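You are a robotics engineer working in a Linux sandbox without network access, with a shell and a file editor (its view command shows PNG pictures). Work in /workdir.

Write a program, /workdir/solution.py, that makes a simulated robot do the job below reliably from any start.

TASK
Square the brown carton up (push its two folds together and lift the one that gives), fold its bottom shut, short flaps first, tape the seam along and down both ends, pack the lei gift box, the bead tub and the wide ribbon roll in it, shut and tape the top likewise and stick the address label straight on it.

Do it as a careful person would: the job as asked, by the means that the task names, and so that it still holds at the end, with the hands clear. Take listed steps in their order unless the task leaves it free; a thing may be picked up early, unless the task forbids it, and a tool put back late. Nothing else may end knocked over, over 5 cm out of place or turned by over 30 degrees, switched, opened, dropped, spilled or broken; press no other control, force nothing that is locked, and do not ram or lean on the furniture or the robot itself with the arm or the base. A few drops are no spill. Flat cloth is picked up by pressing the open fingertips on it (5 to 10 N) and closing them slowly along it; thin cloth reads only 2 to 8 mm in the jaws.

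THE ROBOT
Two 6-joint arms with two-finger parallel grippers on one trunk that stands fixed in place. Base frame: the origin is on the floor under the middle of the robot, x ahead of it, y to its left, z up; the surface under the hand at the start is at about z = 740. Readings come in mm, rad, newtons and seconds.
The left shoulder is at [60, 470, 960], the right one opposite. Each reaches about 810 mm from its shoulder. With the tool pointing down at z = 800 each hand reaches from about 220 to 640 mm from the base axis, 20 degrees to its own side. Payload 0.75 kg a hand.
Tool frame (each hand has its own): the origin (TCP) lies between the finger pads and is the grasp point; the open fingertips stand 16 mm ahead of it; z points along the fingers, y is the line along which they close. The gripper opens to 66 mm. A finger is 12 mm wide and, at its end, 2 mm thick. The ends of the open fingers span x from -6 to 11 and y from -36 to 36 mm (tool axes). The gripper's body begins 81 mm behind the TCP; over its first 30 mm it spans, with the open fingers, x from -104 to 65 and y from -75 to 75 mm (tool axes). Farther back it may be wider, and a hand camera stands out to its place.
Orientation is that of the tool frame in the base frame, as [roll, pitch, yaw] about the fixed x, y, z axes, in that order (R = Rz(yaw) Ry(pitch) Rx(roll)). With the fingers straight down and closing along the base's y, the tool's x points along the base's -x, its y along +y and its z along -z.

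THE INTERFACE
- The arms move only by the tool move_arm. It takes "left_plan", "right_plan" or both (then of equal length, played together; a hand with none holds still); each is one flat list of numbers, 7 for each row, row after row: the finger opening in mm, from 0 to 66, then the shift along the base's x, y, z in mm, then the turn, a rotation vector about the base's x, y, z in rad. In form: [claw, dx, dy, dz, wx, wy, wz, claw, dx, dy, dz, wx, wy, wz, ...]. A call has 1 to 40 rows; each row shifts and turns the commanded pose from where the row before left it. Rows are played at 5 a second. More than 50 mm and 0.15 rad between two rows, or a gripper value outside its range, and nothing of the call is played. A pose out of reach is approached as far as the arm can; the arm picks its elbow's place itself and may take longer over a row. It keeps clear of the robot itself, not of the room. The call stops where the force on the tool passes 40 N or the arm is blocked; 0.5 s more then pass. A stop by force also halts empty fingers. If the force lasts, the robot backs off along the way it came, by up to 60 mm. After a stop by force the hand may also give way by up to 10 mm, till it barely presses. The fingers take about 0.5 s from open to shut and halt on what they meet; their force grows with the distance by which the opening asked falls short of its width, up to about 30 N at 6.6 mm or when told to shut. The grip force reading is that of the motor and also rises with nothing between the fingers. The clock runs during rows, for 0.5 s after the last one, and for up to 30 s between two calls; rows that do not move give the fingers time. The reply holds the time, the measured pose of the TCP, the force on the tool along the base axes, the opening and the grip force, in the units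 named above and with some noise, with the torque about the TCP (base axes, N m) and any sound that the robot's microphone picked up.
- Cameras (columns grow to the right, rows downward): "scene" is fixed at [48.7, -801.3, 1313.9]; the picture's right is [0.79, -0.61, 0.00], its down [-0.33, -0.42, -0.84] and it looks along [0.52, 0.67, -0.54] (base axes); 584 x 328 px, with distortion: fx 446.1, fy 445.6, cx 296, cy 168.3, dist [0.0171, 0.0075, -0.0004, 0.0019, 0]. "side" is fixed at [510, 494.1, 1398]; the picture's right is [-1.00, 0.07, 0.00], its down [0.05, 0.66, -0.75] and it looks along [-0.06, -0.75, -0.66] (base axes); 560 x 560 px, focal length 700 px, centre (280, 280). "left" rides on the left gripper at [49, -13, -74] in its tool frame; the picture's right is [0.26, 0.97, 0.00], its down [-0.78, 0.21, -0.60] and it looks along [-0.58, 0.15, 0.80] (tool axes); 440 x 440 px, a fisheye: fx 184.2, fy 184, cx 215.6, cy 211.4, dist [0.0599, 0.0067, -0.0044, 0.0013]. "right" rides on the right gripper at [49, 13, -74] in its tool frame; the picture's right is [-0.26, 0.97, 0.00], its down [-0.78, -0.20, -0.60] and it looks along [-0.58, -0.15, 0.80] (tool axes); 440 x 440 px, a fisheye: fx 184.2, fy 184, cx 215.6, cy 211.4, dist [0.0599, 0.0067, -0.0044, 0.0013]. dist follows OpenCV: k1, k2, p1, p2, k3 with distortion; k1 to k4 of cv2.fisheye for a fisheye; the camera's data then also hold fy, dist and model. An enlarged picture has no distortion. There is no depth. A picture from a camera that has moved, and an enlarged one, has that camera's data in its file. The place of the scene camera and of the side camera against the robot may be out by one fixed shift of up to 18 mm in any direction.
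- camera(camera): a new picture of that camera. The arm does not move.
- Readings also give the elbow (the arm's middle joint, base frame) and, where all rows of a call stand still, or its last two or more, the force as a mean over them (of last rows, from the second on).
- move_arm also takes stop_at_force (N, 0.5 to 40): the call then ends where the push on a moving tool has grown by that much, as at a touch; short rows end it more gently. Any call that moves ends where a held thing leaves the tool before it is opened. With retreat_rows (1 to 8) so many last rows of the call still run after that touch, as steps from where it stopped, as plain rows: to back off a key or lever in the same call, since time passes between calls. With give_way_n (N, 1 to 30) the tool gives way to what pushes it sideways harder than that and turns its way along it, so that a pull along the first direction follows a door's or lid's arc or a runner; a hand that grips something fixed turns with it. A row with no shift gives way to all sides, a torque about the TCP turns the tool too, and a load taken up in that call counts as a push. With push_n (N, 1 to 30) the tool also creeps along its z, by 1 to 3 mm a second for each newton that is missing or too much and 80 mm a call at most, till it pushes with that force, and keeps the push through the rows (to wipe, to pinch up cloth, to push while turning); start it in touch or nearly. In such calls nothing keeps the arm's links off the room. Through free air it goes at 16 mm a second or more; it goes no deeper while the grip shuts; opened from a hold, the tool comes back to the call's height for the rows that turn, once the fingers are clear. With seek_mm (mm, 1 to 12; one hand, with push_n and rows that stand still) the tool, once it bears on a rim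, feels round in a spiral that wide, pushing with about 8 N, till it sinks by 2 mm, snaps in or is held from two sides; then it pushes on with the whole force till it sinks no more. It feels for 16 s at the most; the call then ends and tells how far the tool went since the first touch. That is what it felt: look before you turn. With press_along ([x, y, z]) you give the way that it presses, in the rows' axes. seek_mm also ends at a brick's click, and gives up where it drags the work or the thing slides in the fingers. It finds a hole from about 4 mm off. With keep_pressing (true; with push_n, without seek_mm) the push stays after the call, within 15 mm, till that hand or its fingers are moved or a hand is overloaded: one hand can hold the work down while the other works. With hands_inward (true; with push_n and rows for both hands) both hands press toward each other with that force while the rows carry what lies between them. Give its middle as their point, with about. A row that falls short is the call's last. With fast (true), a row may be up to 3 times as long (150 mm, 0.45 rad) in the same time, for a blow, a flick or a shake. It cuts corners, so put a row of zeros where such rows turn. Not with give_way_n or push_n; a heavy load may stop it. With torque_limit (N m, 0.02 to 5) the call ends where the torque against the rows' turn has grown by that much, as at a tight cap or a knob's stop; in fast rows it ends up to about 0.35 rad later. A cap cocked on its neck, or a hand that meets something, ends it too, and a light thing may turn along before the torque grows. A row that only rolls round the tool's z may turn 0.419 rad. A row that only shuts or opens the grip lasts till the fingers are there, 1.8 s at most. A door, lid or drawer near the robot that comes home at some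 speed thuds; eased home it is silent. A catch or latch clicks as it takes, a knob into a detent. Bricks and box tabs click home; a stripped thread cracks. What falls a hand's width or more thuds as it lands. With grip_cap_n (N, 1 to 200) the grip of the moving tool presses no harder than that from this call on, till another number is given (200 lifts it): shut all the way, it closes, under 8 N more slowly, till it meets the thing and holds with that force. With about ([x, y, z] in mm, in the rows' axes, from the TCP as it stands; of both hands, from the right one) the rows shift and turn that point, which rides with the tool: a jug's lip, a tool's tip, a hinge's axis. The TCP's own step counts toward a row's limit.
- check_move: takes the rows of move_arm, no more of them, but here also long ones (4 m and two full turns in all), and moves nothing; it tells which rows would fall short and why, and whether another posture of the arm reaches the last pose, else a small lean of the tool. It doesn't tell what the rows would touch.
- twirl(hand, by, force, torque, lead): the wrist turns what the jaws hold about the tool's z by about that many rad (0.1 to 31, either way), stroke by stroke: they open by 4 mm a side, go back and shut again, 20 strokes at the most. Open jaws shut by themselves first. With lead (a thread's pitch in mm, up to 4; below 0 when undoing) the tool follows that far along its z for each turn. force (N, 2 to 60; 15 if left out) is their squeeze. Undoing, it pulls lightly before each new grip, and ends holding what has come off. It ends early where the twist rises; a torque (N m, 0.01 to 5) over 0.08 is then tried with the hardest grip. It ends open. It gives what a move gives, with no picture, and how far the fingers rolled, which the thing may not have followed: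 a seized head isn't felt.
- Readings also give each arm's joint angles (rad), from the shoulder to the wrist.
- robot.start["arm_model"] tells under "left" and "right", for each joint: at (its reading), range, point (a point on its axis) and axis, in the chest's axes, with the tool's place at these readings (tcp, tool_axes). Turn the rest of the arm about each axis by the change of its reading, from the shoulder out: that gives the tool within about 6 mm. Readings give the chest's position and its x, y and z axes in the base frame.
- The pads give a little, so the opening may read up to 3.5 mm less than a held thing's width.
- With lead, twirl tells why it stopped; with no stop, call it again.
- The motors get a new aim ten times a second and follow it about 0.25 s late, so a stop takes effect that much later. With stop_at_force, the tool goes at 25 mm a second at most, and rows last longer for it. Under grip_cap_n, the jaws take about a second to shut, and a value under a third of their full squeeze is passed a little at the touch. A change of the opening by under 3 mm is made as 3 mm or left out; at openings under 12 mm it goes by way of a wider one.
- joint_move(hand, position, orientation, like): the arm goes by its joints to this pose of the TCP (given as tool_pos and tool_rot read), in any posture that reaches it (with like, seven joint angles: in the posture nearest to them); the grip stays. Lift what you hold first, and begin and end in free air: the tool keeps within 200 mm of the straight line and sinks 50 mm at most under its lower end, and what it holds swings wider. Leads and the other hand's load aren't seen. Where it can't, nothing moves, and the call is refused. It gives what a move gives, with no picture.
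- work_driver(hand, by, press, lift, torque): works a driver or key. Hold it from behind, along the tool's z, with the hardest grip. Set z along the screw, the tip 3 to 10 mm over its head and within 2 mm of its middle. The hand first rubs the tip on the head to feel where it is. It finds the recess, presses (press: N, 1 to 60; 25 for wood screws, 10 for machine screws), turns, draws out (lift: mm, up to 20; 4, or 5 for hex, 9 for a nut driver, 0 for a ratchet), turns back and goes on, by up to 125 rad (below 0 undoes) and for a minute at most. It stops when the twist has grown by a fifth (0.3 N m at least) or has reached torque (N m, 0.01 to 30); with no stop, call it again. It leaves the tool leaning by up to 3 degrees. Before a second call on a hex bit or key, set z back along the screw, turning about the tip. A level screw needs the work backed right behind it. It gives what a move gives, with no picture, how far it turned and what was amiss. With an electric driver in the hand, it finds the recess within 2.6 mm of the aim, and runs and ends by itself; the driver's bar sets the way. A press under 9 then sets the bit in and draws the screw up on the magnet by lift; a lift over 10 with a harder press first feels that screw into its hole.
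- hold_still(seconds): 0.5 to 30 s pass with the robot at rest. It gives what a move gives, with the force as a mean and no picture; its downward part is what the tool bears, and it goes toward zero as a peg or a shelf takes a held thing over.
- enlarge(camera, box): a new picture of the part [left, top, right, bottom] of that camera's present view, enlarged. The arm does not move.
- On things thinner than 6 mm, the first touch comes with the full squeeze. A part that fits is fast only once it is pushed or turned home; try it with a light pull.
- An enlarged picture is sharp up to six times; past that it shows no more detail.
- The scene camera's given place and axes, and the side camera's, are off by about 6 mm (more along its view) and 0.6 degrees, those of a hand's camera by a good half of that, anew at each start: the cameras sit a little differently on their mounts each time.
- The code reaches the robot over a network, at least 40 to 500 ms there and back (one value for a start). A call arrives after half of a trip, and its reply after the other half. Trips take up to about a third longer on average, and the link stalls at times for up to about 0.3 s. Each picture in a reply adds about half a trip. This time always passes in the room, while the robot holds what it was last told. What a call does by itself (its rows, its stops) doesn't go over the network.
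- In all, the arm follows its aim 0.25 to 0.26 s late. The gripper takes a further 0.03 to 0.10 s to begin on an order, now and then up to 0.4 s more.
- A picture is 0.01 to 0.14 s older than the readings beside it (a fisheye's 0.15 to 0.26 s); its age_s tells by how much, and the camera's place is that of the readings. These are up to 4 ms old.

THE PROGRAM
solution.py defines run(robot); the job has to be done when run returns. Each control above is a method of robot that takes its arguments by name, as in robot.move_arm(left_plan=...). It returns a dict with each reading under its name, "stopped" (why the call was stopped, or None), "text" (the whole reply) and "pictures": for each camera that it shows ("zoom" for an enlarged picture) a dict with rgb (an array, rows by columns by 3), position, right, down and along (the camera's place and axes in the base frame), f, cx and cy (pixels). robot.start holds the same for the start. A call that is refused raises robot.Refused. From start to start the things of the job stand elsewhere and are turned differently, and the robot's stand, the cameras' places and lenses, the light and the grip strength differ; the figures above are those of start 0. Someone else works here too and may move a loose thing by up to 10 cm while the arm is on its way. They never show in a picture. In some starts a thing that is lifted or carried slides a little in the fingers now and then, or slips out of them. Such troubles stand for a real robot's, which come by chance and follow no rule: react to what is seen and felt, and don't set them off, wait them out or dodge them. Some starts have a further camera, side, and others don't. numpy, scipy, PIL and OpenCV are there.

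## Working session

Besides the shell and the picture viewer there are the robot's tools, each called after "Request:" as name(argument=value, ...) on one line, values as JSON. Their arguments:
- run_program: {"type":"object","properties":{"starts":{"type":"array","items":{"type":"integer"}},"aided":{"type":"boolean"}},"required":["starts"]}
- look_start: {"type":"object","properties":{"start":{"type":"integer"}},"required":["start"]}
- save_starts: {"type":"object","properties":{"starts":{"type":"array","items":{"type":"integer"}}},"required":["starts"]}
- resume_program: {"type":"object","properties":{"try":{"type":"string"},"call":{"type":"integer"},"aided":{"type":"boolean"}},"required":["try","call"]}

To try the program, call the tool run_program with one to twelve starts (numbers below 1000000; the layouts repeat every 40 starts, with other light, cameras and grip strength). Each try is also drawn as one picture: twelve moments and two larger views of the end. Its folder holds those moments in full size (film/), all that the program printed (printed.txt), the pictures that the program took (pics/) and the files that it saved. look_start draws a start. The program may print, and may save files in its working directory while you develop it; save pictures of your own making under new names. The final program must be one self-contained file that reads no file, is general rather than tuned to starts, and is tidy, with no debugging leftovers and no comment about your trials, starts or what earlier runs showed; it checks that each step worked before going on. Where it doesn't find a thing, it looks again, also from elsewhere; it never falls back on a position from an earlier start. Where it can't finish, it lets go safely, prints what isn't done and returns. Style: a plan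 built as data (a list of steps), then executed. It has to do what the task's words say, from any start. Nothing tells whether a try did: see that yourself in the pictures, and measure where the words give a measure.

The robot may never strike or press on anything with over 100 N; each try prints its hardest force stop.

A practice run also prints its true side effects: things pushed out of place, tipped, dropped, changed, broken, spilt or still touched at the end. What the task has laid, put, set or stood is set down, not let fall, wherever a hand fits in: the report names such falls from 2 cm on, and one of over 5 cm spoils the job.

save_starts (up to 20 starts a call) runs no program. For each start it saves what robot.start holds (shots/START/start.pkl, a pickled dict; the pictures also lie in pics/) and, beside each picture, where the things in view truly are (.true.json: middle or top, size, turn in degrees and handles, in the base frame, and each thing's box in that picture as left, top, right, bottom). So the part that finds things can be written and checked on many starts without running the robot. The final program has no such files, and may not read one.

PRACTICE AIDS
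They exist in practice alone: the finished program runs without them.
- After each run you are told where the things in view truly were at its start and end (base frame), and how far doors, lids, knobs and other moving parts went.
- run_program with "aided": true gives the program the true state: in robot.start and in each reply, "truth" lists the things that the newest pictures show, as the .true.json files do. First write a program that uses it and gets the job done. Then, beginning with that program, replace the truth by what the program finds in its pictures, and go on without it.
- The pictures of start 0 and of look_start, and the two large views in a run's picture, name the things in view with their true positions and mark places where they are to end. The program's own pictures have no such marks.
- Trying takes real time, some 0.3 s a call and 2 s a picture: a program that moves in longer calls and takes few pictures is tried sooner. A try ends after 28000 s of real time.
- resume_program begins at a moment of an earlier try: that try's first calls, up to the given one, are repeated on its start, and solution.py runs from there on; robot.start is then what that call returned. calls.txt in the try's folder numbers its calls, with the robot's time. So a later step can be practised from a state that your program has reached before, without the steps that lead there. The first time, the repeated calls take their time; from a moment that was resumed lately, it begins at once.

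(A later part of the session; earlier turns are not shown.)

```bash
cd /workdir && cat src/c_room.py src/f_job.py
```

```text
from b_arm import *
from scipy.spatial.distance import cdist

# ---------------------------------------------------------------- keeping clear

# The hand as balls (x, y, z, radius) in the tool frame; a finger's y counts from its tip's inner face.
FINGER_BALLS = np.array([(x, y, z, r) for xs, y, z, r in [
    ((-1.5, 5.5), 1.2, 14.5, 1.5), ((-3, 6), 2.7, 8, 2.3), ((-5, 6), 4.5, 0, 3), ((-7, 6), 7.3, -10, 5),
    ((-8, 6), 10, -20, 7), ((-12, 12), 13, -35, 8.5), ((-17, 17), 16, -50, 10), ((-17, 17), 17, -68, 10)]
    for x in xs])
BODY_BALLS = np.array(
    [(x, y, -90, 12) for x in (-9, 9) for y in (-66, -46, 46, 66)]
    + [(x, y, -90, 12) for x in (-17, 17) for y in (-24, 0, 24)]
    + [(x, y, -117, 18) for x in (-28, -6) for y in (-12, 12)]
    + [(x, y, z, 13) for x in (-107, -76) for y in (-13, 13) for z in (-103, -126)]
    + [(50, 0, -85, 22), (-52, 0, -135, 15), (0, 0, -150, 30), (0, 0, -175, 30), (0, 0, -200, 32)], float)


def arm_balls(hand, q, width, cargo=np.zeros((0, 4)), grown=True):
    """The whole arm as balls, each grown by the room that it is to keep: none at the fingertips."""
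    tool, (shoulder, _, elbow, wrist, _, _), _ = chain(hand, q)
    fingers = FINGER_BALLS + (0, width / 2, 0, 0)
    balls = np.vstack([fingers, fingers * (1, -1, 1, 1), BODY_BALLS])
    balls[:, 3] += grown * np.minimum(0.11 * (16 - balls[:, 2]) - 4, 12)
    balls = np.vstack([balls, cargo])
    links = np.concatenate([np.linspace(wrist, elbow, 9)[1:], np.linspace(elbow, shoulder, 8)[1:4]])
    centres = np.concatenate([tool.p[..., None, :] + balls[:, :3] @ np.swapaxes(tool.R, -1, -2),
                              np.moveaxis(links, 0, -2)], -2)
    radii = np.r_[balls[:, 3], np.full(len(links), 46)]
    return np.concatenate([centres, np.broadcast_to(radii[:, None], centres[..., :1].shape)], -1)


@dataclass
class Block:
    """A box: the pose of its middle, and its size."""
    pose: Frame
    size: tuple

    def corners(self):
        return self.pose(grid((-1, 1), (-1, 1), (-1, 1)).T * self.size / 2)

    def distance(self, at):
        beyond = np.abs((at - self.pose.p) @ self.pose.R) - np.asarray(self.size) / 2
        x, y, z = np.moveaxis(beyond, -1, 0)
        outside = np.sqrt(np.maximum(x, 0) ** 2 + np.maximum(y, 0) ** 2 + np.maximum(z, 0) ** 2)
        return outside + np.minimum(np.maximum(np.maximum(x, y), z), 0)


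def distances(balls, blocks, others=None):
    """How far each ball is from the nearest block or other ball."""
    flat = balls.reshape(-1, 4)
    nearest = np.min([block.distance(flat[:, :3]) for block in blocks], 0)
    if others is not None:
        nearest = np.minimum(nearest, (cdist(flat[:, :3], others[:, :3]) - others[:, 3]).min(1) + 6)
    return (nearest - flat[:, 3]).reshape(balls.shape[:-1])


TABLE_Z = 740.0
PLATFORM = [Block(Frame((0, 0, 735)), (360, 1400, 200))] + [
    Block(Frame((60, y, 880)), (200, 180, 170)) for y in (470, -470)]

# ---------------------------------------------------------------- the carton

CARD, FLAP = 3.2, 76.0
WALLS = [(220.0, 101.0), (150.0, 94.0)] * 2   # length and height, in turn round the carton


@dataclass
class Carton:
    """The carton about its middle: x along the long walls, z along the folds between the walls."""
    pose: Frame
    angle: float = 90.0              # between the first wall and the second
    upper: tuple = (0, 0, 0, 0)      # how far each flap at the +z end is folded in
    lower: tuple = (0, 0, 0, 0)

    def wall(self, i):
        """The middle of a wall, with x along it and y into the carton."""
        turn = rot_z(180 * (i // 2) + self.angle * (i % 2))
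        across = rot_z(180 * ((i + 1) // 2) + self.angle * ((i + 1) % 2))[:, 0] * WALLS[i - 1][0] / 2
        return self.pose @ Frame(-across - turn[:, 1] * CARD / 2, turn)

    def flap(self, i, angle=None, end=1):
        """The middle of a flap's crease, with z toward its free edge and y out of its inner face."""
        if angle is None:
            angle = (self.upper if end > 0 else self.lower)[i]
        return self.wall(i) @ Frame((0, 0, end * WALLS[i][1] / 2), rot_y(90 - 90 * end) @ rot_x(-angle))

    def blocks(self):
        blocks = [Block(self.wall(i), (length, CARD, height)) for i, (length, height) in enumerate(WALLS)]
        for end in (1, -1):
            blocks += [Block(self.flap(i, end=end) @ Frame((0, 0, FLAP / 2)), (length - 6, CARD, FLAP))
                       for i, (length, _) in enumerate(WALLS)]
        return blocks

    def opened(self, angle):
        """The same carton opened to another angle, with its first wall where it is."""
        other = replace(self, angle=angle)
        return replace(other, pose=other.pose.shifted(self.wall(0).p - other.wall(0).p))

    def set_down(self, pose, height=0):
        """The same carton in another pose, raised or sunk till it stands so high above the table."""
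        lowest = min(block.corners()[:, 2].min() for block in replace(self, pose=pose).blocks())
        return replace(self, pose=pose.shifted((TABLE_Z + height - lowest) * UP))

    def renamed(self):
        """The same carton, with its axes turned so that its ends change names."""
        swap = lambda flaps: tuple(flaps[i] for i in (2, 1, 0, 3))
        return Carton(self.pose @ Frame(R=rot_x(180)), 180 - self.angle, swap(self.lower), swap(self.upper))


# ---------------------------------------------------------------- the tape gun
# Its axes, as it lies: x from the handle to the nose, y the way that the tape trails, z up.

GUN_GRIP, GUN_ROLL, ROLLER = vec(-43, -17, -4), vec(35.5, 8.5, -1), vec(141.5, -50.5, -1)
ROLLER_RADIUS, GUN_WEIGHT, HANDLE_WIDTH = 12.0, 3.0, 21.8
GUN_BALLS = np.array([(x, -17, 0, 22) for x in (-140, -115, -90, -65)]
                     + [(*(GUN_ROLL + rot_z(a)[:, 0] * 28), 34) for a in range(0, 360, 60)]
                     + [(*(ROLLER + (0, 0, z)), 5) for z in (-22, 22)])


def gun_blocks(pose):
    return [Block(pose @ Frame(middle), size) for middle, size in (
        ((-88, -17, -6), (130, 22, 45)), (GUN_ROLL, (100, 100, 56)), (ROLLER - (20, -10, 0), (64, 44, 56)))]


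# ---------------------------------------------------------------- choosing postures and ways


class Room:
    """What stands round the arms, and the choice of postures and ways that keep clear of it."""

    ENOUGH = vec(25, 12, 12, 12)   # spare reach (mm), wrist bend and joint travel (degrees), room (mm)

    def __init__(self, arms):
        self.arms = arms
        self.things = {"robot": PLATFORM, "table": [Block(Frame((600, 0, TABLE_Z - 20)), (800, 2000, 40))]}
        self.carton = None

    def blocks(self, carton=None, without=()):
        carton = carton or self.carton
        things = dict(self.things, carton=carton.blocks() if carton else [])
        return [block for name, blocks in things.items() if name not in without for block in blocks]

    def balls(self, hand, aim=None):
        arm = self.arms[hand]
        aim = aim or arm.aim
        return arm_balls(hand, posture(hand, aim.pose)[0], max(aim.grip, arm.holds), arm.cargo)

    def choose(self, hand, path, options, cost=0, beside=None, without=(), least=0):
        """The option (a column) for which path(*option), a list of aims, is easiest to follow.

        With beside, the other hand follows those aims meanwhile; if it is empty, that hand is left out.
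        """
        arm, other = self.arms[hand], OTHER[hand]
        aims = path(*options)
        count = options.shape[1]
        beside = [self.arms[other].aim] if beside is None else beside
        others = [self.balls(other, beside[min(i, len(beside) - 1)]) if beside else None
                  for i in range(len(aims))]
        solved = [posture(hand, aim.pose) for aim in aims]
        q = np.array([np.broadcast_to(q, (count, 6)) for q, _ in solved])
        reach = np.min([np.broadcast_to(spare, count) for _, spare in solved], 0) - 5
        travel = np.degrees(np.minimum(q - JOINT_RANGE[:, 0], JOINT_RANGE[:, 1] - q).min((0, 2))) - 6
        travel -= 99 * (np.abs(np.diff(q, axis=0)).max((0, 2), initial=0) > 2)
        margins = np.column_stack([reach, np.degrees(q[..., 4].min(0)) - 16, travel, np.full(count, 99)])
        blocks = [self.blocks(aim.carton, without) for aim in aims]

        def merit():
            ease = np.minimum(margins / self.ENOUGH, 1)
            return (2 * ease - ease ** 2).sum(1) - cost - 9 * (margins.min(1) < least)

        hope = merit()
        order = np.argsort(-hope)
        for first in range(0, count, 64):
            some = order[first:first + 64]
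            for i, aim in enumerate(aims):
                balls = arm_balls(hand, q[i, some], max(aim.grip, arm.holds), arm.cargo)
                room = distances(balls, blocks[i], others[i])
                room = np.where((balls[..., 3] < 6) & (room > 0), 99, room).min(1)
                margins[some, 3] = np.minimum(margins[some, 3], room)
            seen = order[:first + 64]
            best = seen[merit()[seen].argmax()]
            if len(seen) == count or merit()[best] >= hope[order[len(seen)]]:
                break
        self.margins = margins[best]
        if margins[best].min() < least:
            raise Trouble(f"the {hand} arm has no room for a move")
        return options[:, best]

    def way(self, hand, aim, others):
        """Postures that lead to an aim through free air."""
        arm, blocks, random = self.arms[hand], self.blocks(), np.random.default_rng(0)
        start, end = arm.q, posture(hand, aim.pose)[0]

        def room(q):
            balls = arm_balls(hand, q, max(aim.grip, arm.holds), arm.cargo)
            balls[..., 3] = np.maximum(balls[..., 3], 8)
            return distances(balls, blocks, others).min(-1)

        part = np.linspace(0, 1, 31)
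        needed = np.minimum(10, np.minimum(room(start) - 2 + 40 * part, room(end) - 2 + 40 * (1 - part)))
        for spread in (0, 0.12, 0.25, 0.25, 0.4, 0.4, 0.6, 0.6, 0.6, 0.9, 0.9):
            count = 24 if spread else 1
            bump = (random.normal(size=(count, 1, 6)) - (0, 0.7, 0, 0, 0, 0)) * spread
            vias = start + (end - start) * (random.random((count, 2, 1)) + [[0], [1]]) / 2 + bump
            vias = np.clip(vias, np.maximum(JOINT_RANGE[:, 0] + 0.15, (-2, -2, 0.5, -3, 0.3, -3)),
                           JOINT_RANGE[:, 1] - 0.15) if spread else vias
            for via in vias[np.argsort(length(bump[:, 0]))]:
                corners = np.vstack([start, via, end])
                along = np.r_[0, np.cumsum(np.abs(np.diff(corners, axis=0) * (2, 2, 2, 1, 1, 1)).max(1) + 1e-6)]
                at = lambda parts: np.column_stack([np.interp(parts * along[-1], along, c) for c in corners.T])
                if np.all(room(at(part)) >= needed):
                    return at(np.linspace(0, 1, int(along[-1] / 0.11) + 2)[1:])
        raise Trouble(f"the {hand} arm finds no free way")

    def travel(self, **aims):
        """Bring the hands to their aims, together where their ways lie apart."""
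        aims = {hand: Aim(aim.pose, aim.grip) for hand, aim in aims.items()}
        ways, sweeps = {}, {}
        for hand in sorted(aims, key=lambda h: -distances(self.balls(h, aims[h]), PLATFORM,
                                                           self.balls(OTHER[h])).min()):
            arm, other = self.arms[hand], OTHER[hand]
            qs = self.way(hand, aims[hand], self.balls(other, aims[other] if other in ways else None))
            ways[hand] = [Aim(chain(hand, q)[0], aims[hand].grip) for q in qs]
            sweeps[hand] = arm_balls(hand, np.vstack([arm.q, qs[::-2]]), 66, arm.cargo).reshape(-1, 4)
        if len(ways) == 2 and distances(sweeps["left"], PLATFORM, sweeps["right"]).min() < 5:
            for hand, way in ways.items():
                self.arms.move(**{hand: way}, speed=240, turn=42)
        else:
            self.arms.move(**ways, speed=240, turn=42)
from c_room import *

# ---------------------------------------------------------------- the job

TIP = vec(2, 0, 16)                       # the middle of the fingers' ends, in the tool frame
END, SIDE, TOP = 113.2, 78.2, 52.5        # the shut carton's outer faces, from its middle


def touching(at, R, way, grip=0):
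    """The tool pose whose foremost fingertip edge along a way lies on the surface through a point."""
    reach = np.abs(way @ R) @ vec(5, 2 + grip / 2, 0)
    return placed(TIP, at - np.multiply.outer(reach, way), R)


def moved(aim, shift, grip=None):
    """The same aim at another place, with no push."""
    return Aim(aim.pose.shifted(shift), aim.grip if grip is None else grip, carton=aim.carton)


class Job:
    def __init__(self, arms, room, eyes):
        self.arms, self.room, self.eyes = arms, room, eyes

    @property
    def carton(self):
        return self.room.carton

    # ------------------------------------------------------------ carrying the carton

    def carry_plan(self, x, y, yaw, turn=0):
        start, grip = self.carton, 30 if abs(turn) > 90 else 56
        stages = [start]
        for part in np.linspace(0, 1, 3 + abs(turn) // 15):
            R = rot_z(part * wrap(yaw - start.pose.yaw)) @ start.pose.R @ rot_x(part * turn)
            pose = Frame(start.pose.p + part * (vec(x, y, 0) - start.pose.p), R)
            stages.append(replace(start, angle=90).set_down(pose, 22))
        stages.append(stages[-1].set_down(stages[-1].pose))

        def path(hand, across, along, roll, tip):
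            def on(carton, off=0, force=0):
                inward = carton.pose.way(1 if hand == "left" else -1, 0, 0)
                wall = carton.wall(3 if hand == "left" else 1)
                at = wall(0, -CARD / 2, 0) + carton.pose.way(0, across, along) - off * inward
                R = aimed(inward, carton.pose.R[:, 2]) @ rot_z(roll) @ rot_y(tip)
                return Aim(touching(at, R, inward), grip, force * inward, carton)
            return [on(start, 28)] + [on(carton, 0, 7) for carton in stages] + [on(stages[-1], 28)]

        options = grid((-40, -20, 0, 20, 40), range(-32, 33, 8), range(0, 360, 30), (-8, 0, 8))
        across, along, roll, tip = options
        spread = np.abs([np.sin(np.radians(roll)), np.cos(np.radians(roll))]) * grip / 2
        fits = (abs(across) + spread[0] < 64) & (abs(along) + spread[1] <= 47)
        if abs(start.angle - 90) > 3:
            fits &= spread[0] < 1
        paths = {}
        for hand in HANDS:
            cost = abs(across) / 400 + abs(along) / 400 + abs(tip) / 80
            best = self.room.choose(hand, lambda *o: path(hand, *o), options[:, fits], cost[fits], beside=[],
                                    least=-9)
            fits &= (across == best[0]) & (along == best[1])
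            paths[hand] = path(hand, *best)
        return paths

    def carry(self, x, y, yaw, turn=0):
        """Clamp the carton's ends between both hands and set it down elsewhere, turned about its length."""
        paths = self.carry_plan(x, y, yaw, turn)
        legs = lambda pick: {hand: pick(path) for hand, path in paths.items()}
        self.room.travel(**legs(lambda path: path[0]))
        self.arms.settle(*HANDS)
        self.arms.move(**legs(lambda path: [moved(path[1], 0), path[1]]), speed=30, wait=1)
        self.arms.move(**legs(lambda path: path[2:-2]), speed=80, turn=30)
        self.arms.move(**legs(lambda path: [path[-2], moved(path[-2], 0), path[-1]]), speed=35)
        self.room.carton = paths["left"][-1].carton

    # ------------------------------------------------------------ taping

    def take_gun(self):
        right, gun = self.arms["right"], self.gun_home
        grasp = Aim(Frame(gun(GUN_GRIP), lean(gun.yaw, 0)), 56)
        self.room.travel(right=moved(grasp, 55 * UP))
        self.arms.settle("right")
        self.arms.move(right=grasp, speed=60)
        self.arms.move(right=Aim(grip=0), wait=4)
        self.room.things.pop("gun", None)
        self.hold_gun(placed(GUN_GRIP, vec(-12, 0, 3), rot_y(34) @ np.diag([-1, 1, -1])))
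        self.arms.move(right=moved(grasp, 190 * UP, 0), speed=70)

    def hold_gun(self, in_hand):
        right, self.gun_in_hand = self.arms["right"], in_hand
        right.contact, right.load, right.load_at = in_hand(ROLLER), GUN_WEIGHT, in_hand(GUN_ROLL)
        right.cargo, right.holds = np.column_stack([in_hand(GUN_BALLS[:, :3]), GUN_BALLS[:, 3]]), HANDLE_WIDTH

    def return_gun(self):
        """Let the gun down nose first, so that it swivels back to level in the fingers."""
        right, gun = self.arms["right"], self.gun_home
        grasp = Aim(Frame(gun(GUN_GRIP), lean(gun.yaw, 0)), 0)
        self.room.travel(right=moved(grasp, 190 * UP))
        self.arms.move(right=moved(grasp, 30 * UP), speed=70)
        right.empty()
        self.arms.move(right=grasp, speed=30)
        self.arms.move(right=[Aim(grip=60), Aim(), Aim(), Aim(), moved(grasp, 70 * UP, 60)])
        self.room.things["gun"] = gun_blocks(gun)

    def rolling(self, x, z, slant, push=(0, 0)):
        """The aim that has the roller over the seam, with the handle slanting the way that it goes."""
        box = self.carton.pose
        R = box.R @ rot_y(-slant) @ np.array([[0, 1, 0], [0, 0, -1], [-1, 0, 0]])
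        return Aim(placed(ROLLER, box(x, 0, z), R) @ self.gun_in_hand.inverse(), 0, box.way(push[0], 0, push[1]))

    def tape_run(self, force=6.0):
        wall, top = END + ROLLER_RADIUS, TOP + ROLLER_RADIUS

        def corner(end, angle, slant):
            out, up = end * np.cos(np.radians(angle)), np.sin(np.radians(angle))
            return self.rolling(end * (END - 4) + 16 * out, TOP - 4 + 16 * up, slant, (-force * out, -force * up))

        up = [self.rolling(wall, TOP - 36, -50, (-force, 0)), corner(1, 0, -50), corner(1, 30, -40),
              corner(1, 60, -20), corner(1, 90, 0)]
        first = [self.rolling(x, top, 0, (-1, -force)) for x in (80, 50)]
        second = [self.rolling(x, top, 15, (-1, -force)) for x in (0, -50)]
        down = [corner(-1, 90, 30), corner(-1, 60, 45), corner(-1, 30, 60), corner(-1, 0, 68),
                self.rolling(-wall, TOP - 55, 68, (force, -1))]
        return up, first, second, down

    def press_top(self, places, beside, across):
        """A left-hand aim that presses on the carton's top, clear of the other hand's aims."""
        box = self.carton.pose

        def path(x, y, heading, tilt, roll):
            aim = Aim(touching(box(x, y, TOP), lean(box.yaw + heading, tilt, roll), -UP), 66 if across else 40,
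                      -15 * UP, replace(self.carton, upper=(90,) * 4))
            return [moved(aim, 65 * UP if across else 25 * UP)] + [aim] * len(beside)

        options = grid(*places, range(-20, 21, 10) if across else range(-90, 1, 15), range(0, 51, 10), (0, 180))
        cost = abs(options[2]) / 100 * across + options[3] / 200
        return path(*self.room.choose("left", path, options, cost, [beside[0]] + beside, least=-9))[:2]
```

```bash
cd /workdir && cat dev/lab.py dev/mock.py solution.py dev/lay.py last.sh
```

```text
"""experiment harness around the real motion layer"""
import sys,pickle,builtins,warnings; sys.path.insert(0,'/workdir/src'); warnings.simplefilter('ignore')
from f_job import *
from PIL import Image
np.set_printoptions(precision=1,suppress=True,linewidth=200)
V=vec
def print(*a):
    with open('log.txt','a') as f: builtins.print(*a,file=f)
class Spy:
    def __init__(s,robot,n=0): s.rb=robot; s.start=robot.start; s.n=n; s.Refused=robot.Refused; s.T={}; s.r=robot.start
    def __getattr__(s,name):
        if name.startswith('__'): raise AttributeError(name)
        def f(**k):
            r=getattr(s.rb,name)(**k); s.n+=1
            if 'truth' in r and r.get('pictures'): s.T={t['name']:t for t in r['truth']}
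            if 'left_tool_pos' in r: s.r=r
            for key in r:
                if 'sound' in key: print(s.n,key,r[key])
            return r
        return f
def tipat(p,R,off=(0,0,16)): return Frame(np.asarray(p,float)-R@np.asarray(off,float),R)
def proj(c,P):
    Q=np.asarray(P,float)-c['position']; x=Q@c['right']; y=Q@c['down']; z=Q@c['along']
    if c.get('model')=='fisheye':
        r=np.hypot(x,y)+1e-9; t=np.arctan2(r,z); k=c['dist']; d=t*(1+k[0]*t**2+k[1]*t**4+k[2]*t**6+k[3]*t**8)/r; x,y=x*d,y*d
    else: x,y=x/z,y/z
    return np.stack([c['cx']+c['f']*x,c['cy']+c.get('fy',c['f'])*y],-1)
def short(T):
    a=' '.join(sorted(''.join(w[0] for w in n.split()[2:][::-1]).replace('fb','B',1).replace('ft','T',1)+'=%.3g'%t['now'] for n,t in T.items() if 'now' in t and (abs(t['now'])>1.5) and 'back wall' not in n))
    return a+' '+' '.join(f"{n[-6:]}{[int(v) for v in T[n]['centre']]} y{T[n]['yaw']:.0f} t{T[n]['tilt']}" for n in ('brown carton',) if n in T)
class X(Arms):
    def __init__(s,robot,frm=None):
        s.k={}; s.quiet=False
        if frm:
            d=pickle.load(open(f'/workdir/runs/{frm[0]}/st_{frm[1]}.pkl','rb')); s.robot=Spy(robot,frm[1]); s.arm=d['arm']; s.k=d['k']; s.robot.r=d['r']; s.robot.T=d['T']
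        else: Arms.__init__(s,Spy(robot))
        for c,p in robot.start.get('pictures',{}).items():
            if c in('side','scene'): s.k.setdefault(c,{k:v for k,v in p.items() if k!='rgb'})
    def cal(s,st):
        y=pickle.load(open(f'/workdir/tmp/cal{st}_off.pkl','rb'))
        for i,h in enumerate(HANDS):
            a=s[h]; a.offset=y[27*i:27*i+6]/1000; a.restart(a.width,0.6)
    @property
    def T(s): return s.robot.T
    def ang(s,n): return np.nan if type(s.robot.rb).__name__=='Mock' else s.T.get('brown carton '+n,{}).get('now',np.nan)
    def play(s,rows,may_stop,**o):
        try: return Arms.play(s,rows,may_stop,**o)
        except Trouble as e: print('TROUBLE',str(e)[:110]); s.pic('side',truth=True); s.pic('scene'); raise
        finally:
            for h in rows:
                a=s[h]
                with open('track.pkl','ab') as f: pickle.dump((h,a.q,a.slack,a.trim,a.aim.push,a.pose.p,a.pose.R,a.force),f)
                if not s.quiet: print(f"{s.robot.n} t{s.robot.r['time']:.0f} {h[0]} tip{a.pose(0,0,16)} e{a.pose.p-a.aim.pose.p} F{a.force} w{a.width}")
    def mark(s):
        if hasattr(s,'job'): s.k.update(job={k:v for k,v in s.job.__dict__.items() if k not in('arms','room','eyes')},carton=s.job.room.carton,things=s.job.room.things)
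        pickle.dump(dict(arm=s.arm,cmd={h:[a.command.p,a.command.R] for h,a in s.arm.items()},r={k:v for k,v in s.robot.r.items() if k!='pictures'},k=s.k,T=s.T),open(f'st_{s.robot.n}.pkl','wb'))
    def pic(s,cam,box=None,truth=False):
        r=s.robot.enlarge(camera=cam,box=box) if box else s.robot.camera(camera=cam)
        p=list(r['pictures'].values())[0]; n=s.robot.n
        pickle.dump(dict(cam=cam,pic={k:v for k,v in p.items() if k!='rgb'},T=s.T,r={k:v for k,v in s.robot.r.items() if k!='pictures'}),open(f'pic_{n}.pkl','wb'))
        Image.fromarray(p['rgb']).save(f'p{n:03d}_{cam}.png'); s.mark()
        if truth: print(n,'TRUTH',short(s.T))
        return p
    def zoom(s,cam,P,half,truth=True):
        c=s.k.get(cam) or s.robot.camera(camera=cam)['pictures'][cam]
        u,v=proj(c,P); h=c['f']*half/np.linalg.norm(np.asarray(P)-c['position']); w=h*(584/328 if cam=='scene' else 1)
        W,H={'scene':(584,328),'side':(560,560)}.get(cam,(440,440)); u=np.clip(u,w,W-w); v=np.clip(v,h,H-h)
        return s.pic(cam,[max(0,int(u-w)),max(0,int(v-h)),min(W,int(u+w)),min(H,int(v+h))],truth=truth)
def guarded(f):
    def run(robot):
        try: f(robot)
        except Trouble as e:
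            print('ENDED',str(e)[:100])
            if type(robot).__name__=='Mock': raise
    return run

def lying(c,yaw,angle):
    k=Carton(Frame((0,0,0),rot_z(yaw)@rot_x(90)),angle); k.pose=k.pose.shifted(V(c[0],c[1],741.6)-k.wall(0).p); return k
def tblocks(T,edge=250):
    return PLATFORM+[Block(Frame((edge+400,0,720)),(800,2000,40))]+[Block(Frame(t['centre'],rot_z(t['yaw'])),t['size']) for n,t in T.items() if n in('order tray','label feeder','lei gift box','bead tub','wide ribbon roll','address label')]
def corner(R,toward,w=0): return max([(a,b,16) for a in(-3,7) for b in(-2-w/2,2+w/2)],key=lambda k:R@k@np.asarray(toward,float))
import os
GR=V(-43,-17,-4); RO=V(141.5,-50.5,-1)
def boxpose(T,z=None):
    t=T['brown carton']; R=rot_z(t['yaw']); p=V(*t['centre'])+R@V(0,76.6,0)
    return Frame(p,R)
def gpose(x,h='right'):
    g=x.T['red tape gun']; c=V(*g['centre']); d=V(*g['handles'][0])-c; R=x[h].pose.R
    G=Rotation.align_vectors([unit(d),R[:,1]],[unit([-94.5,-17,0]),[0,1,0]],weights=[10,1])[0].as_matrix()
    F=Frame(c,G); H=x[h].pose.inverse()@F
    print('   roller',F(RO),'axis',np.round(G[:,2],2).tolist(),'tilt',g['tilt'],'inhand',H(RO),np.degrees(rotvec(H.R@np.diag([-1,1,-1]))),H(GR))
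    return F
def gunat(box,p,ln):
    """gun frame with the roller centre at box point p, moving toward box -x, handle leaning forward by ln"""
    R=box.R@rot_y(-ln)@np.array([[0,1,0],[0,0,-1],[-1,0,0.]])
    return Frame(box(p)-R@RO,R)
def ismock(x): return type(x.robot.rb).__name__=='Mock'

_choose=Room.choose
def choose(self,hand,path,options,*a,**k):
    import time; t=time.time()
    try: o=_choose(self,hand,path,options,*a,**k); return o
    except Trouble: o=None; raise
    finally: say('choose',sys._getframe(1).f_code.co_name,hand,o,self.margins,'%.1fs'%(time.time()-t))
Room.choose=choose
def say(*a):
    print(*a)
    if os.getcwd()=='/tmp/mock': builtins.print(*a)
def job(x,st=16):
    sys.path.insert(0,'/workdir/dev'); from lay import things
    room=Room(x); T=things(st)
    if st==16: T.update(pickle.load(open('/workdir/runs/044_start16/pic_4.pkl','rb'))['T'])
    room.things['stuff']=tblocks(T)[4:]
    j=Job(x,room,None); j.__dict__.update(x.k.get('job',{})); room.carton=x.k.get('carton'); x.job=j
    if 'things' in x.k: room.things=x.k['things']
    return j
"""dry run of solution.py on a kinematic stand-in: catches code errors, reach and joint limits"""
import warnings; warnings.simplefilter("ignore")
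import sys,os,pickle,glob,runpy,re
sys.path[:0]=['/workdir/dev','/workdir/src']
from kin import *
src=open('/workdir/solution.py').read()
class Mock:
    class Refused(Exception): pass
    def __init__(s):
        m=re.search(r"X\(robot,\('(\w+)',(\d+)\)",src); st=sys.argv[1] if len(sys.argv)>1 else '37'
        s.start=pickle.load(open(f'/workdir/shots/{st}/start.pkl','rb')); s.pics=s.start['pictures']; s.r=dict(s.start); s.n=0
        s.T={}
        for f in sorted(glob.glob('/workdir/runs/018_start37/pic_*.pkl')): s.T.update(pickle.load(open(f,'rb'))['T'])
        s.cmd={h:[V(*s.r[h+'_tool_pos']),Rot.from_euler('xyz',s.r[h+'_tool_rot']).as_matrix()] for h in SH}
        if m:
            d=pickle.load(open(f'/workdir/runs/{m[1]}/st_{m[2]}.pkl','rb')); s.r=dict(d['r']); s.cmd={h:list(d['cmd'][h][:2]) for h in SH}; s.n=int(m[2])
            for f in sorted(glob.glob(f'/workdir/runs/{m[1]}/pic_*.pkl'),key=lambda f:int(f.split('_')[-1][:-4])):
                if int(f.split('_')[-1][:-4])<=s.n: s.T.update(pickle.load(open(f,'rb'))['T'])
        s.q={h:q6(h,s.r[h+'_joint angles']) for h in SH}
    def move_arm(s,left_plan=None,right_plan=None,**k):
        s.n+=1
        for h,pl in (('left',left_plan),('right',right_plan)):
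            if pl is None: continue
            bad=set()
            for row in np.reshape(pl,(-1,7)):
                assert np.linalg.norm(row[1:4])<=50 and np.linalg.norm(row[4:])<=0.15 or k.get('fast')
                c=s.cmd[h]; c[0]=c[0]+row[1:4]; c[1]=Rv(row[4:])@c[1]
                C=[q for q in (ik(h,*c,f) for f in (0,1)) if q is not None]
                if not C: bad.add('reach'); continue
                q=min(C,key=lambda q:np.abs(q-s.q[h]).sum())
                if np.abs(q-s.q[h]).max()>0.6: bad.add('jump')
                if ((q<LIM[:,0])|(q>LIM[:,1])).any(): bad.add('limit%s'%np.where((q<LIM[:,0])|(q>LIM[:,1]))[0])
                if abs(q[4])<0.15: bad.add('sing')
                s.q[h]=q
            if bad and s.__dict__.setdefault('w',[]).append(1) is None and len(s.w)<7: print('call',s.n,h,bad,np.round(deg(s.q[h])))
            s.r[h+'_tool_pos']=list(c[0]); s.r[h+'_tool_rot']=list(Rot.from_matrix(c[1]).as_euler('xyz')); s.r[h+'_joint angles']=q7(h,s.q[h]); s.r[h+'_width']=row[0]
        s.r['stopped']=None
        for h in SH: s.r[h+'_mean force']=[0,0,0]
        return dict(s.r)
    def check_move(s,**k): s.n+=1; return dict(text="ok")
    def hold_still(s,**k): s.n+=1; return dict(s.r)
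    def camera(s,camera): s.n+=1; return dict(pictures={camera:s.pics[camera]},truth=list(s.T.values()))
    def enlarge(s,camera,box): s.n+=1; return dict(pictures={'zoom':s.pics[camera]},truth=list(s.T.values()))
os.makedirs('/tmp/mock',exist_ok=True); os.chdir('/tmp/mock')
runpy.run_path('/workdir/solution.py')['run'](Mock()); print('mock ok')
import sys; sys.path.insert(0,'/workdir/dev')
from lab import *
@guarded
def run(robot):
    x=X(robot,('067_start16',180)); L=x['left']; R=x['right']; x.quiet=True
    j=job(x); j.room.carton=Carton(boxpose(x.T),90,(90,)*4); j.gun_home=x.k['gun'].shifted(V(0,170,0)); j.hold_gun(x.k['H'])
    def look(): x.zoom('side',(430,-150,850),260)
    x.move(left=L.aim.pose.shifted(V(0,20,60)),right=R.aim.pose.shifted(V(0,-100,20)))
    j.return_gun(); x.pic('right'); say(j.gun_home.p,j.gun_home.yaw,x.T.get('red tape gun'))
    j.carry(400,-150,-58); look()
    if not ismock(x): j.room.carton=replace(j.carton,pose=boxpose(x.T))
    say(j.carton.pose.p,j.carton.pose.yaw)
    j.take_gun(); x.pic('scene')
    up,first,second,down=j.tape_run()
    h=j.press_top(((-60,-30,0,30,60),(50,)),up+first+second+down,False)
    j.room.travel(left=h[0],right=j.rolling(165,20,-50)); x.move(left=[moved(h[1],0),h[1]],speed=40); x.settle('right'); x.pic('scene',truth=True)
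    if not ismock(x): j.hold_gun(R.pose.inverse()@gpose(x))
    look()
import json,glob,numpy as np
def things(s):
    T={}
    for f in sorted(glob.glob(f'/workdir/shots/{s}/pics/*.true.json')):
        for t in json.load(open(f))['things']: T[t['name'].replace('order carton','brown carton')]=t
    return T
if __name__=='__main__':
  names=set()
  for s in range(40):
    T=things(s); o=f'{s:2d} '; names|=set(T)
    for n in ('brown carton','order tray','address label','red tape gun'):
        t=T.get(n); o+=(f"{n[-5:]}({t['centre'][0]:.0f},{t['centre'][1]:.0f},{t['yaw']:.0f}) " if t else '- ')
    c=T.get('brown carton',{}).get('centre',[0,0])
    print(o,'dL %.0f dR %.0f'%(np.hypot(c[0]-60,c[1]-470),np.hypot(c[0]-60,c[1]+470)),'S' if glob.glob(f'/workdir/shots/{s}/pics/*side.png') else '')
  print(names)
#!/bin/bash
# last.sh [cols scale] : print last run's output, montage of own pictures
d=$(ls -d runs/* | sort -V | tail -1); echo $d; cat $d/log.txt | cut -c1-260
python3 tools_mont.py tmp/m.png ${1:-3} ${2:-1} $d/p[0-9]*.png; date
```

View /workdir/start0/pics/000_scene.png

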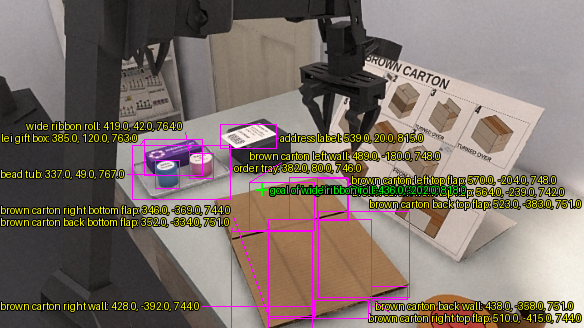

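```bash
cd /workdir && python3 dev/lay.py; python3 dev/top.py 16 0 11 37 39 6; ls tmp | head -50
```

```text
 0 arton(479,-214,-106)  tray(382,80,-5) label(539,20,-90) -  dL 802 dR 491 S
 1 -  tray(366,134,-97) label(549,123,-85) -  dL 474 dR 474 S
 2 arton(445,-125,-90)  tray(364,162,-117) label(539,120,-90) -  dL 709 dR 517 S
 3 -  tray(415,163,-97) label(605,178,-73) -  dL 474 dR 474 S
 4 arton(368,-68,-109)  tray(331,168,178) label(526,146,-77) -  dL 620 dR 506 S
 5 arton(457,-86,-90)  tray(425,181,-93) label(596,155,-74) -  dL 683 dR 552 S
 6 arton(473,-192,-89)  tray(389,75,3) label(549,78,-95) -  dL 780 dR 498 S
 7 -  tray(380,155,-3) label(551,183,-107) -  dL 474 dR 474 S
 8 arton(440,-115,-101)  tray(362,177,83) label(503,145,-89) -  dL 698 dR 520 S
 9 arton(404,-215,-110)  tray(346,115,-98) label(508,86,-72) -  dL 767 dR 428 S
10 arton(349,-134,-63)  tray(340,190,82) label(524,61,-104) -  dL 670 dR 443 S
11 arton(483,-246,-105)  tray(354,49,98) label(528,13,-60) -  dL 832 dR 479 S
12 arton(455,-181,-99) - label(634,91,-86) -  dL 761 dR 489 S
13 arton(448,-236,-68)  tray(413,114,92) label(562,-22,-98) -  dL 806 dR 453 S
14 arton(399,-140,-97)  tray(396,114,-177) label(584,51,-98) -  dL 698 dR 473 S
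15 arton(503,-167,-112)  tray(416,149,-88) label(589,95,-80) -  dL 776 dR 537 S
16 arton(479,-87,-92)  tray(455,199,-99) label(626,151,-99) -  dL 697 dR 568 S
17 arton(445,-125,-90) - label(539,120,-90) -  dL 709 dR 517 S
18 arton(451,-68,-71)  tray(385,287,114) label(572,158,-72) -  dL 665 dR 561 S
19 arton(438,-157,-106)  tray(366,120,-105) label(546,106,-53) -  dL 732 dR 491 S
20 arton(377,-53,-80)  tray(344,282,8) label(502,163,-86) -  dL 612 dR 524 S
21 arton(460,-125,-82)  tray(383,130,-28) label(570,138,-104) -  dL 717 dR 528 S
22 -  tray(383,111,-175) label(560,62,-70) -  dL 474 dR 474 S
23 arton(385,-146,-84)  tray(346,124,-93) label(514,70,-77) -  dL 696 dR 459 S
24 -  tray(359,156,70) label(569,97,-70) -  dL 474 dR 474 S
25 arton(460,-145,-130)  tray(371,135,-79) label(546,100,-88) -  dL 734 dR 515 S
26 arton(388,-34,-79)  tray(373,291,-77) label(552,188,-97) -  dL 601 dR 546 S
27 arton(371,-58,-95)  tray(330,257,169) label(531,171,-62) -  dL 613 dR 516 S
28 arton(410,-123,-89) - label(546,129,-59) -  dL 689 dR 493 S
29 arton(428,-55,-65)  tray(364,223,178) label(520,204,-83) -  dL 641 dR 555 S
30 -  tray(426,107,-168) label(611,129,-67) -  dL 474 dR 474 S
31 -  tray(352,187,77) label(555,121,-71) -  dL 474 dR 474 S
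32 arton(403,-147,-89)  tray(377,159,-106) label(555,154,-100) -  dL 706 dR 471 S
33 arton(398,-125,-65)  tray(370,173,-74) label(537,118,-89) -  dL 684 dR 483 S
34 arton(498,-142,-99)  tray(373,107,-98) label(549,131,-112) -  dL 753 dR 547 S
35 arton(391,-14,-101)  tray(374,254,71) label(554,129,-71) -  dL 586 dR 563 S
36 arton(450,-159,-124)  tray(394,215,107) label(577,149,-101) -  dL 740 dR 499 S
37 arton(450,-117,-90)  tray(375,248,89) label(535,173,-70) -  dL 705 dR 526 S
38 arton(445,-133,-71)  tray(371,207,-95) label(546,133,-70) -  dL 715 dR 512 S
39 arton(430,-216,-105)  tray(340,87,79) label(489,20,-90) -  dL 779 dR 449 S
{'brown carton', 'order tray', 'wide ribbon roll', 'brown carton left bottom flap', 'brown carton right top flap', 'brown carton back top flap', 'brown carton front top flap', 'brown carton back bottom flap', 'brown carton right bottom flap', 'address label', 'brown carton front bottom flap', 'brown carton back wall', 'lei gift box', 'carton leaflet', 'brown carton left top flap', 'brown carton right wall', 'bead tub', 'label feeder', 'brown carton inside', 'brown carton left wall'}
cal13_all.pkl
cal13_flex+bl.pkl
cal13_flex.pkl
cal13_off.pkl
cal16_all.pkl
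cal16_flex+bl.pkl
cal16_flex.pkl
cal16_off.pkl
cal37_all.pkl
cal37_flex+bl.pkl
cal37_flex.pkl
cal37_off.pkl
m.png
m2.png
sfm13.pkl
sfm16.pkl
sfm37.pkl
t1.py
t2.py
```

```bash
cd /workdir && cat dev/top.py; cat dev/sfm.py dev/sfm2.py; cat runs/044_start16/*.py 2>/dev/null | head -50; ls runs/044_start16 | head -20
```

```text
"""top views of layouts from the start pictures (side+scene on table plane)"""
import sys,pickle,cv2,numpy as np; sys.path[:0]=['/workdir/dev','/workdir/src']
from lab import proj,rot_z
from lay import things
S=0.33
def px(p): return (int((520-p[1])*S),int((860-p[0])*S))
def top(s):
    st=pickle.load(open(f'/workdir/shots/{s}/start.pkl','rb')); v,u=np.mgrid[:int(720*S),:int(1300*S)]; P=np.stack([860-v/S,520-u/S,740+0*u],-1); out=np.zeros(P.shape,np.uint8)
    for cam in ('right','scene','side'):
        c=st['pictures'][cam]; uv=proj(c,P).astype(np.float32); im=cv2.remap(c['rgb'],uv[...,0],uv[...,1],1); m=im.sum(2)>150; out[m]=im[m]
    for n,t in things(s).items():
        if n in('order tray','label feeder'):
            cv2.polylines(out,[np.array([px(np.array(t['centre'])+rot_z(t['yaw'])@(np.array(t['size'])*k/2)) for k in ((1,1,0),(1,-1,0),(-1,-1,0),(-1,1,0))])],True,(255,0,255))
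    for x in (200,400,600): cv2.line(out,px((x,520)),px((x,-780)),(0,160,255))
    for y in (-600,-400,-200,0,200,400): cv2.line(out,px((140,y)),px((860,y)),(0,160,255) if y else (255,0,0))
    cv2.putText(out,str(s),(2,14),0,.5,(255,255,0),2); return out
if __name__=='__main__':
    I=[top(int(a)) for a in sys.argv[1:]]; cv2.imwrite('/workdir/tmp/m.png',np.vstack([np.hstack(I[i:i+3]) for i in range(0,len(I),3)])[...,::-1])
import sys,glob,pickle,cv2,time; sys.path.insert(0,'/workdir/src')
from b_arm import *
from PIL import Image
import scipy.sparse as sp, scipy.sparse.linalg as spl
np.set_printoptions(precision=1,suppress=True,linewidth=200)
def load(d):
    P=[]
    for f in sorted(glob.glob(d+'/p[0-9]*.png')):
        n=int(f.split('/p')[-1][:3]); m=pickle.load(open(f'{d}/pic_{n}.pkl','rb')); m['rgb']=np.array(Image.open(f)); c=m['pic']
        m['F']=Frame(c['position'],Rotation.from_matrix(np.column_stack([c['right'],c['down'],c['along']])).as_matrix()); P.append(m)
    return P
def rays(c,uv):
    K=np.array([[c['f'],0,c['cx']],[0,c.get('fy',c['f']),c['cy']],[0,0,1]]); 
    if c.get('model')=='fisheye':
        m=(uv-[c['cx'],c['cy']])/[c['f'],c['fy']]; td=np.linalg.norm(m,axis=1); t=td.copy(); k=c['dist']
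        for _ in range(12): t=td/(1+k[0]*t**2+k[1]*t**4+k[2]*t**6+k[3]*t**8)
        return np.column_stack([m*(np.sin(t)/td)[:,None],np.cos(t)])
    m=cv2.undistortPoints(uv[:,None].astype(float),K,np.array(c.get('dist',[0]*5),float))[:,0]; r=np.column_stack([m,np.ones(len(m))]); return r/np.linalg.norm(r,axis=1)[:,None]
def feats(P):
    masks={}
    for h in HANDS:
        I=np.array([p['rgb'].mean(2) for p in P if p['cam']==h]); masks[h]=cv2.erode((np.percentile(I,85,axis=0)>115).astype(np.uint8),np.ones((9,9)))
    S=cv2.SIFT_create(contrastThreshold=0.015,enable_precise_upscale=True)
    for p in P:
        k,d=S.detectAndCompute(cv2.cvtColor(p['rgb'],cv2.COLOR_RGB2GRAY),masks.get(p['cam'])); p['uv']=np.array([a.pt for a in k]); p['d']=np.sqrt(d/d.sum(1)[:,None]); p['ray']=rays(p['pic'],p['uv'])
def epi(Fa,Fb,ra,rb):
    a=ra@Fa.R.T; b=rb@Fb.R.T; t=unit(Fb.p-Fa.p); na=np.cross(t,a); nb=np.cross(t,b)
    e=(na*b).sum(1)/np.sqrt((na**2).sum(1)+(nb**2).sum(1)+1e-9); front=(a@t-b@t)
    return e,front,(na*nb).sum(1)
def match(P):
    M=[]
    for i,a in enumerate(P):
        for j in range(i):
            b=P[j]; s=a['d']@b['d'].T; k=s.argmax(1); top=np.sqrt(np.maximum(2-2*np.sort(s,1)[:,-2:],0)); g=np.where((top[:,1]<0.8*top[:,0])&(s.argmax(0)[k]==np.arange(len(k))))[0]
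            if len(g)==0: continue
            e,f,sd=epi(a['F'],b['F'],a['ray'][g],b['ray'][k[g]]); g=g[(abs(e)<0.08)&(f>-0.05)&(sd>0)]
            if len(g)>=6: M.append((i,j,g,k[g]))
    return M
def pert(F,x): return Frame(F.p+x[:3],rot(x[3:]/1000)@F.R)
def solve_epi(P,M):
    X=np.zeros((len(P),6))
    for sc in (0.04,0.03,0.02,0.015,0.01,0.007,0.005,0.004,0.003,0.003,0.002,0.002,0.002):
        w0=np.tile(1/np.array([8,8,8,35,35,35.])**2,len(P)); H=np.diag(w0); g=w0*X.ravel()
        Fs=[[pert(p['F'],x)]+[pert(p['F'],x+0.1*e) for e in np.eye(6)] for p,x in zip(P,X)]
        for i,j,a,b in M:
            ra,rb=P[i]['ray'][a],P[j]['ray'][b]; e=epi(Fs[i][0],Fs[j][0],ra,rb)[0]
            J=(np.array([epi(F,Fs[j][0],ra,rb)[0] for F in Fs[i][1:]]+[epi(Fs[i][0],F,ra,rb)[0] for F in Fs[j][1:]])-e).T/0.1
            w=1/(1+(e/sc)**2)**2/sc**2; ix=np.r_[6*i:6*i+6,6*j:6*j+6]; H[np.ix_(ix,ix)]+=J.T@(J*w[:,None]); g[ix]+=J.T@(w*e)
        X-=np.linalg.solve(H,g).reshape(-1,6)
    for p,x in zip(P,X): p['G']=pert(p['F'],x)
if __name__=='__main__':
  for s in (16,37,13):
    t=time.time(); P=load(f'/workdir/runs/044_start{s}'); feats(P); M=match(P); solve_epi(P,M)
    E=[epi(P[i]['G'],P[j]['G'],P[i]['ray'][a],P[j]['ray'][b])[0] for i,j,a,b in M]; n=np.zeros(len(P),int)
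    for (i,j,_,_),e in zip(M,E): n[[i,j]]+=(abs(e)<0.004).sum()
    e=np.concatenate(E); print(s,len(M),len(e),(abs(e)<0.004).mean(),np.median(abs(e)),n,time.time()-t)
    for p,k in zip(P,n): del p['rgb'],p['d']; p['n']=k
    pickle.dump((P,M),open(f'/workdir/tmp/sfm{s}.pkl','wb'))
import sys; sys.path.insert(0,'/workdir/dev')
from sfm import *
from scipy.optimize import least_squares
def prep(P,M):
    for p in P:
        if p['cam'] in HANDS:
            h=p['cam']; a=Arm(h,p['r']); p['q']=a.q; p['tool']=a.pose; p['mount']=a.pose.inverse()@p['F']; p['w']=own_weight(*chain(h,a.q))
    I,J,A,B=[],[],[],[]
    for i,j,a,b in M:
        e=epi(P[i]['G'],P[j]['G'],P[i]['ray'][a],P[j]['ray'][b])[0]; g=abs(e)<0.005
        if g.sum()<6 or g.mean()<0.4: continue
        I+=[i]*g.sum(); J+=[j]*g.sum(); A.append(P[i]['ray'][a[g]]); B.append(P[j]['ray'][b[g]])
    return np.array(I),np.array(J),np.vstack(A),np.vstack(B)
def epiall(Fs,D):
    I,J,A,B=D; R=np.array([F.R for F in Fs]); p=np.array([F.p for F in Fs])
    a=np.einsum('nij,nj->ni',R[I],A); b=np.einsum('nij,nj->ni',R[J],B); t=p[J]-p[I]; t/=np.linalg.norm(t,axis=1)[:,None]
    na=np.cross(t,a); nb=np.cross(t,b); return (na*b).sum(1)/np.sqrt((na**2).sum(1)+(nb**2).sum(1)+1e-9)
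def truetool(p,y):
    return pert(Frame(),np.r_[y[24:27],0,0,0])@chain(p['cam'],p['q']+(y[:6]+y[6:12]*p['w']/1000+y[18:24]*np.tanh(p['w']/50))/1000)[0]
N=27
def poses(P,x):
    Fs=[]
    for p in P:
        c=p['cam']
        if c in HANDS:
            y=x[N*HANDS.index(c):][:N]; Fs.append(truetool(p,y)@pert(p['mount'],y[12:18]))
        else: Fs.append(pert(p['F'],x[2*N+6*(c=='side'):][:6]))
    return Fs
if __name__=='__main__':
  for s in (16,37,13):
    P,M=pickle.load(open(f'/workdir/tmp/sfm{s}.pkl','rb')); D=prep(P,M)
    print(s,'free',1000*np.median(abs(epiall([p['G'] for p in P],D))))
    for name,fl,bl,bs in (('off',0,0,0),('flex',1,0,0),('flex+bl',1,1,0),('all',1,1,1)):
        sg=np.r_[np.tile(np.r_[[60]*6,np.array([0,10,10,30,30,30])*fl,[3]*3,[7]*3,np.array([0,0,0,10,10,10])*bl,[5*bs]*3],2),np.tile([12,12,12,12,12,12],2)]+1e-6
        f=lambda u: np.r_[(lambda e:np.sign(e)*np.sqrt(2*np.log1p(e*e/2)))(epiall(poses(P,u*sg),D)/0.001),u]
        r=least_squares(f,np.zeros(len(sg)),max_nfev=25); x=r.x*sg
        print(' ',name,'%.3f'%(1000*np.median(abs(epiall(poses(P,x),D)))),int(r.cost))
        if name in('off','flex+bl','all'):
          for k in (0,1): y=x[N*k:][:N]; print('    off',y[:6],'flex',y[7:12],'mount',y[12:18],'bl',y[21:24],'base',y[24:27])
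          print('    fixed',x[2*N:])
        pickle.dump(x,open(f'/workdir/tmp/cal{s}_{name}.pkl','wb'))
import sys; sys.path.insert(0,'/workdir/dev')
from lab import *
@guarded
def run(robot):
    x=X(robot); x.quiet=True; rng=np.random.default_rng(1)
    PTS=np.array([[0,33,16],[0,-33,16],[-118,0,-92],[-118,0,-137],[62,0,-80],[0,76,-90],[0,-76,-90],[0,0,-200]])
    def ok(h,T):
        P=T(PTS); s=1 if h=='left' else -1
        return P[:,0].min()>215 and P[:,0].max()<600 and P[:,2].min()>835 and (s*(P[:,1]+110)).min()>25
    def pick(h):
        s=1 if h=='left' else -1
        while True:
            T=Frame((rng.uniform(270,540),-110+s*rng.uniform(30,380),rng.uniform(850,1080)),lean(rng.uniform(-180,180),rng.uniform(0,65),rng.uniform(-180,180)))
            Q=postures(h,T)
            if not Q or not in_range(Q[0],0.15) or Q[0][4]<0.3 or abs(Q[0][3])>1.9 or np.abs(Q[0]-x[h].q).max()>2.2: continue
            path=x[h].swing(T,66,flip=0)
            if all(ok(h,a.pose) for a in path[2:]+path[-1:]): return path
    for c in ('left','right','scene','side'): x.pic(c)
    for k in range(29):
        x.move(left=pick('left'),right=pick('right'),speed=240,turn=42,wait=2,may_stop=True)
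        x.pic('left'); x.pic('right')
calls.txt
film
film.png
p001_left.png
p002_right.png
p003_scene.png
p004_side.png
p006_left.png
p007_right.png
p009_left.png
p010_right.png
p012_left.png
p013_right.png
p015_left.png
p016_right.png
p018_left.png
p019_right.png
p021_left.png
p022_right.png
p024_left.png
```

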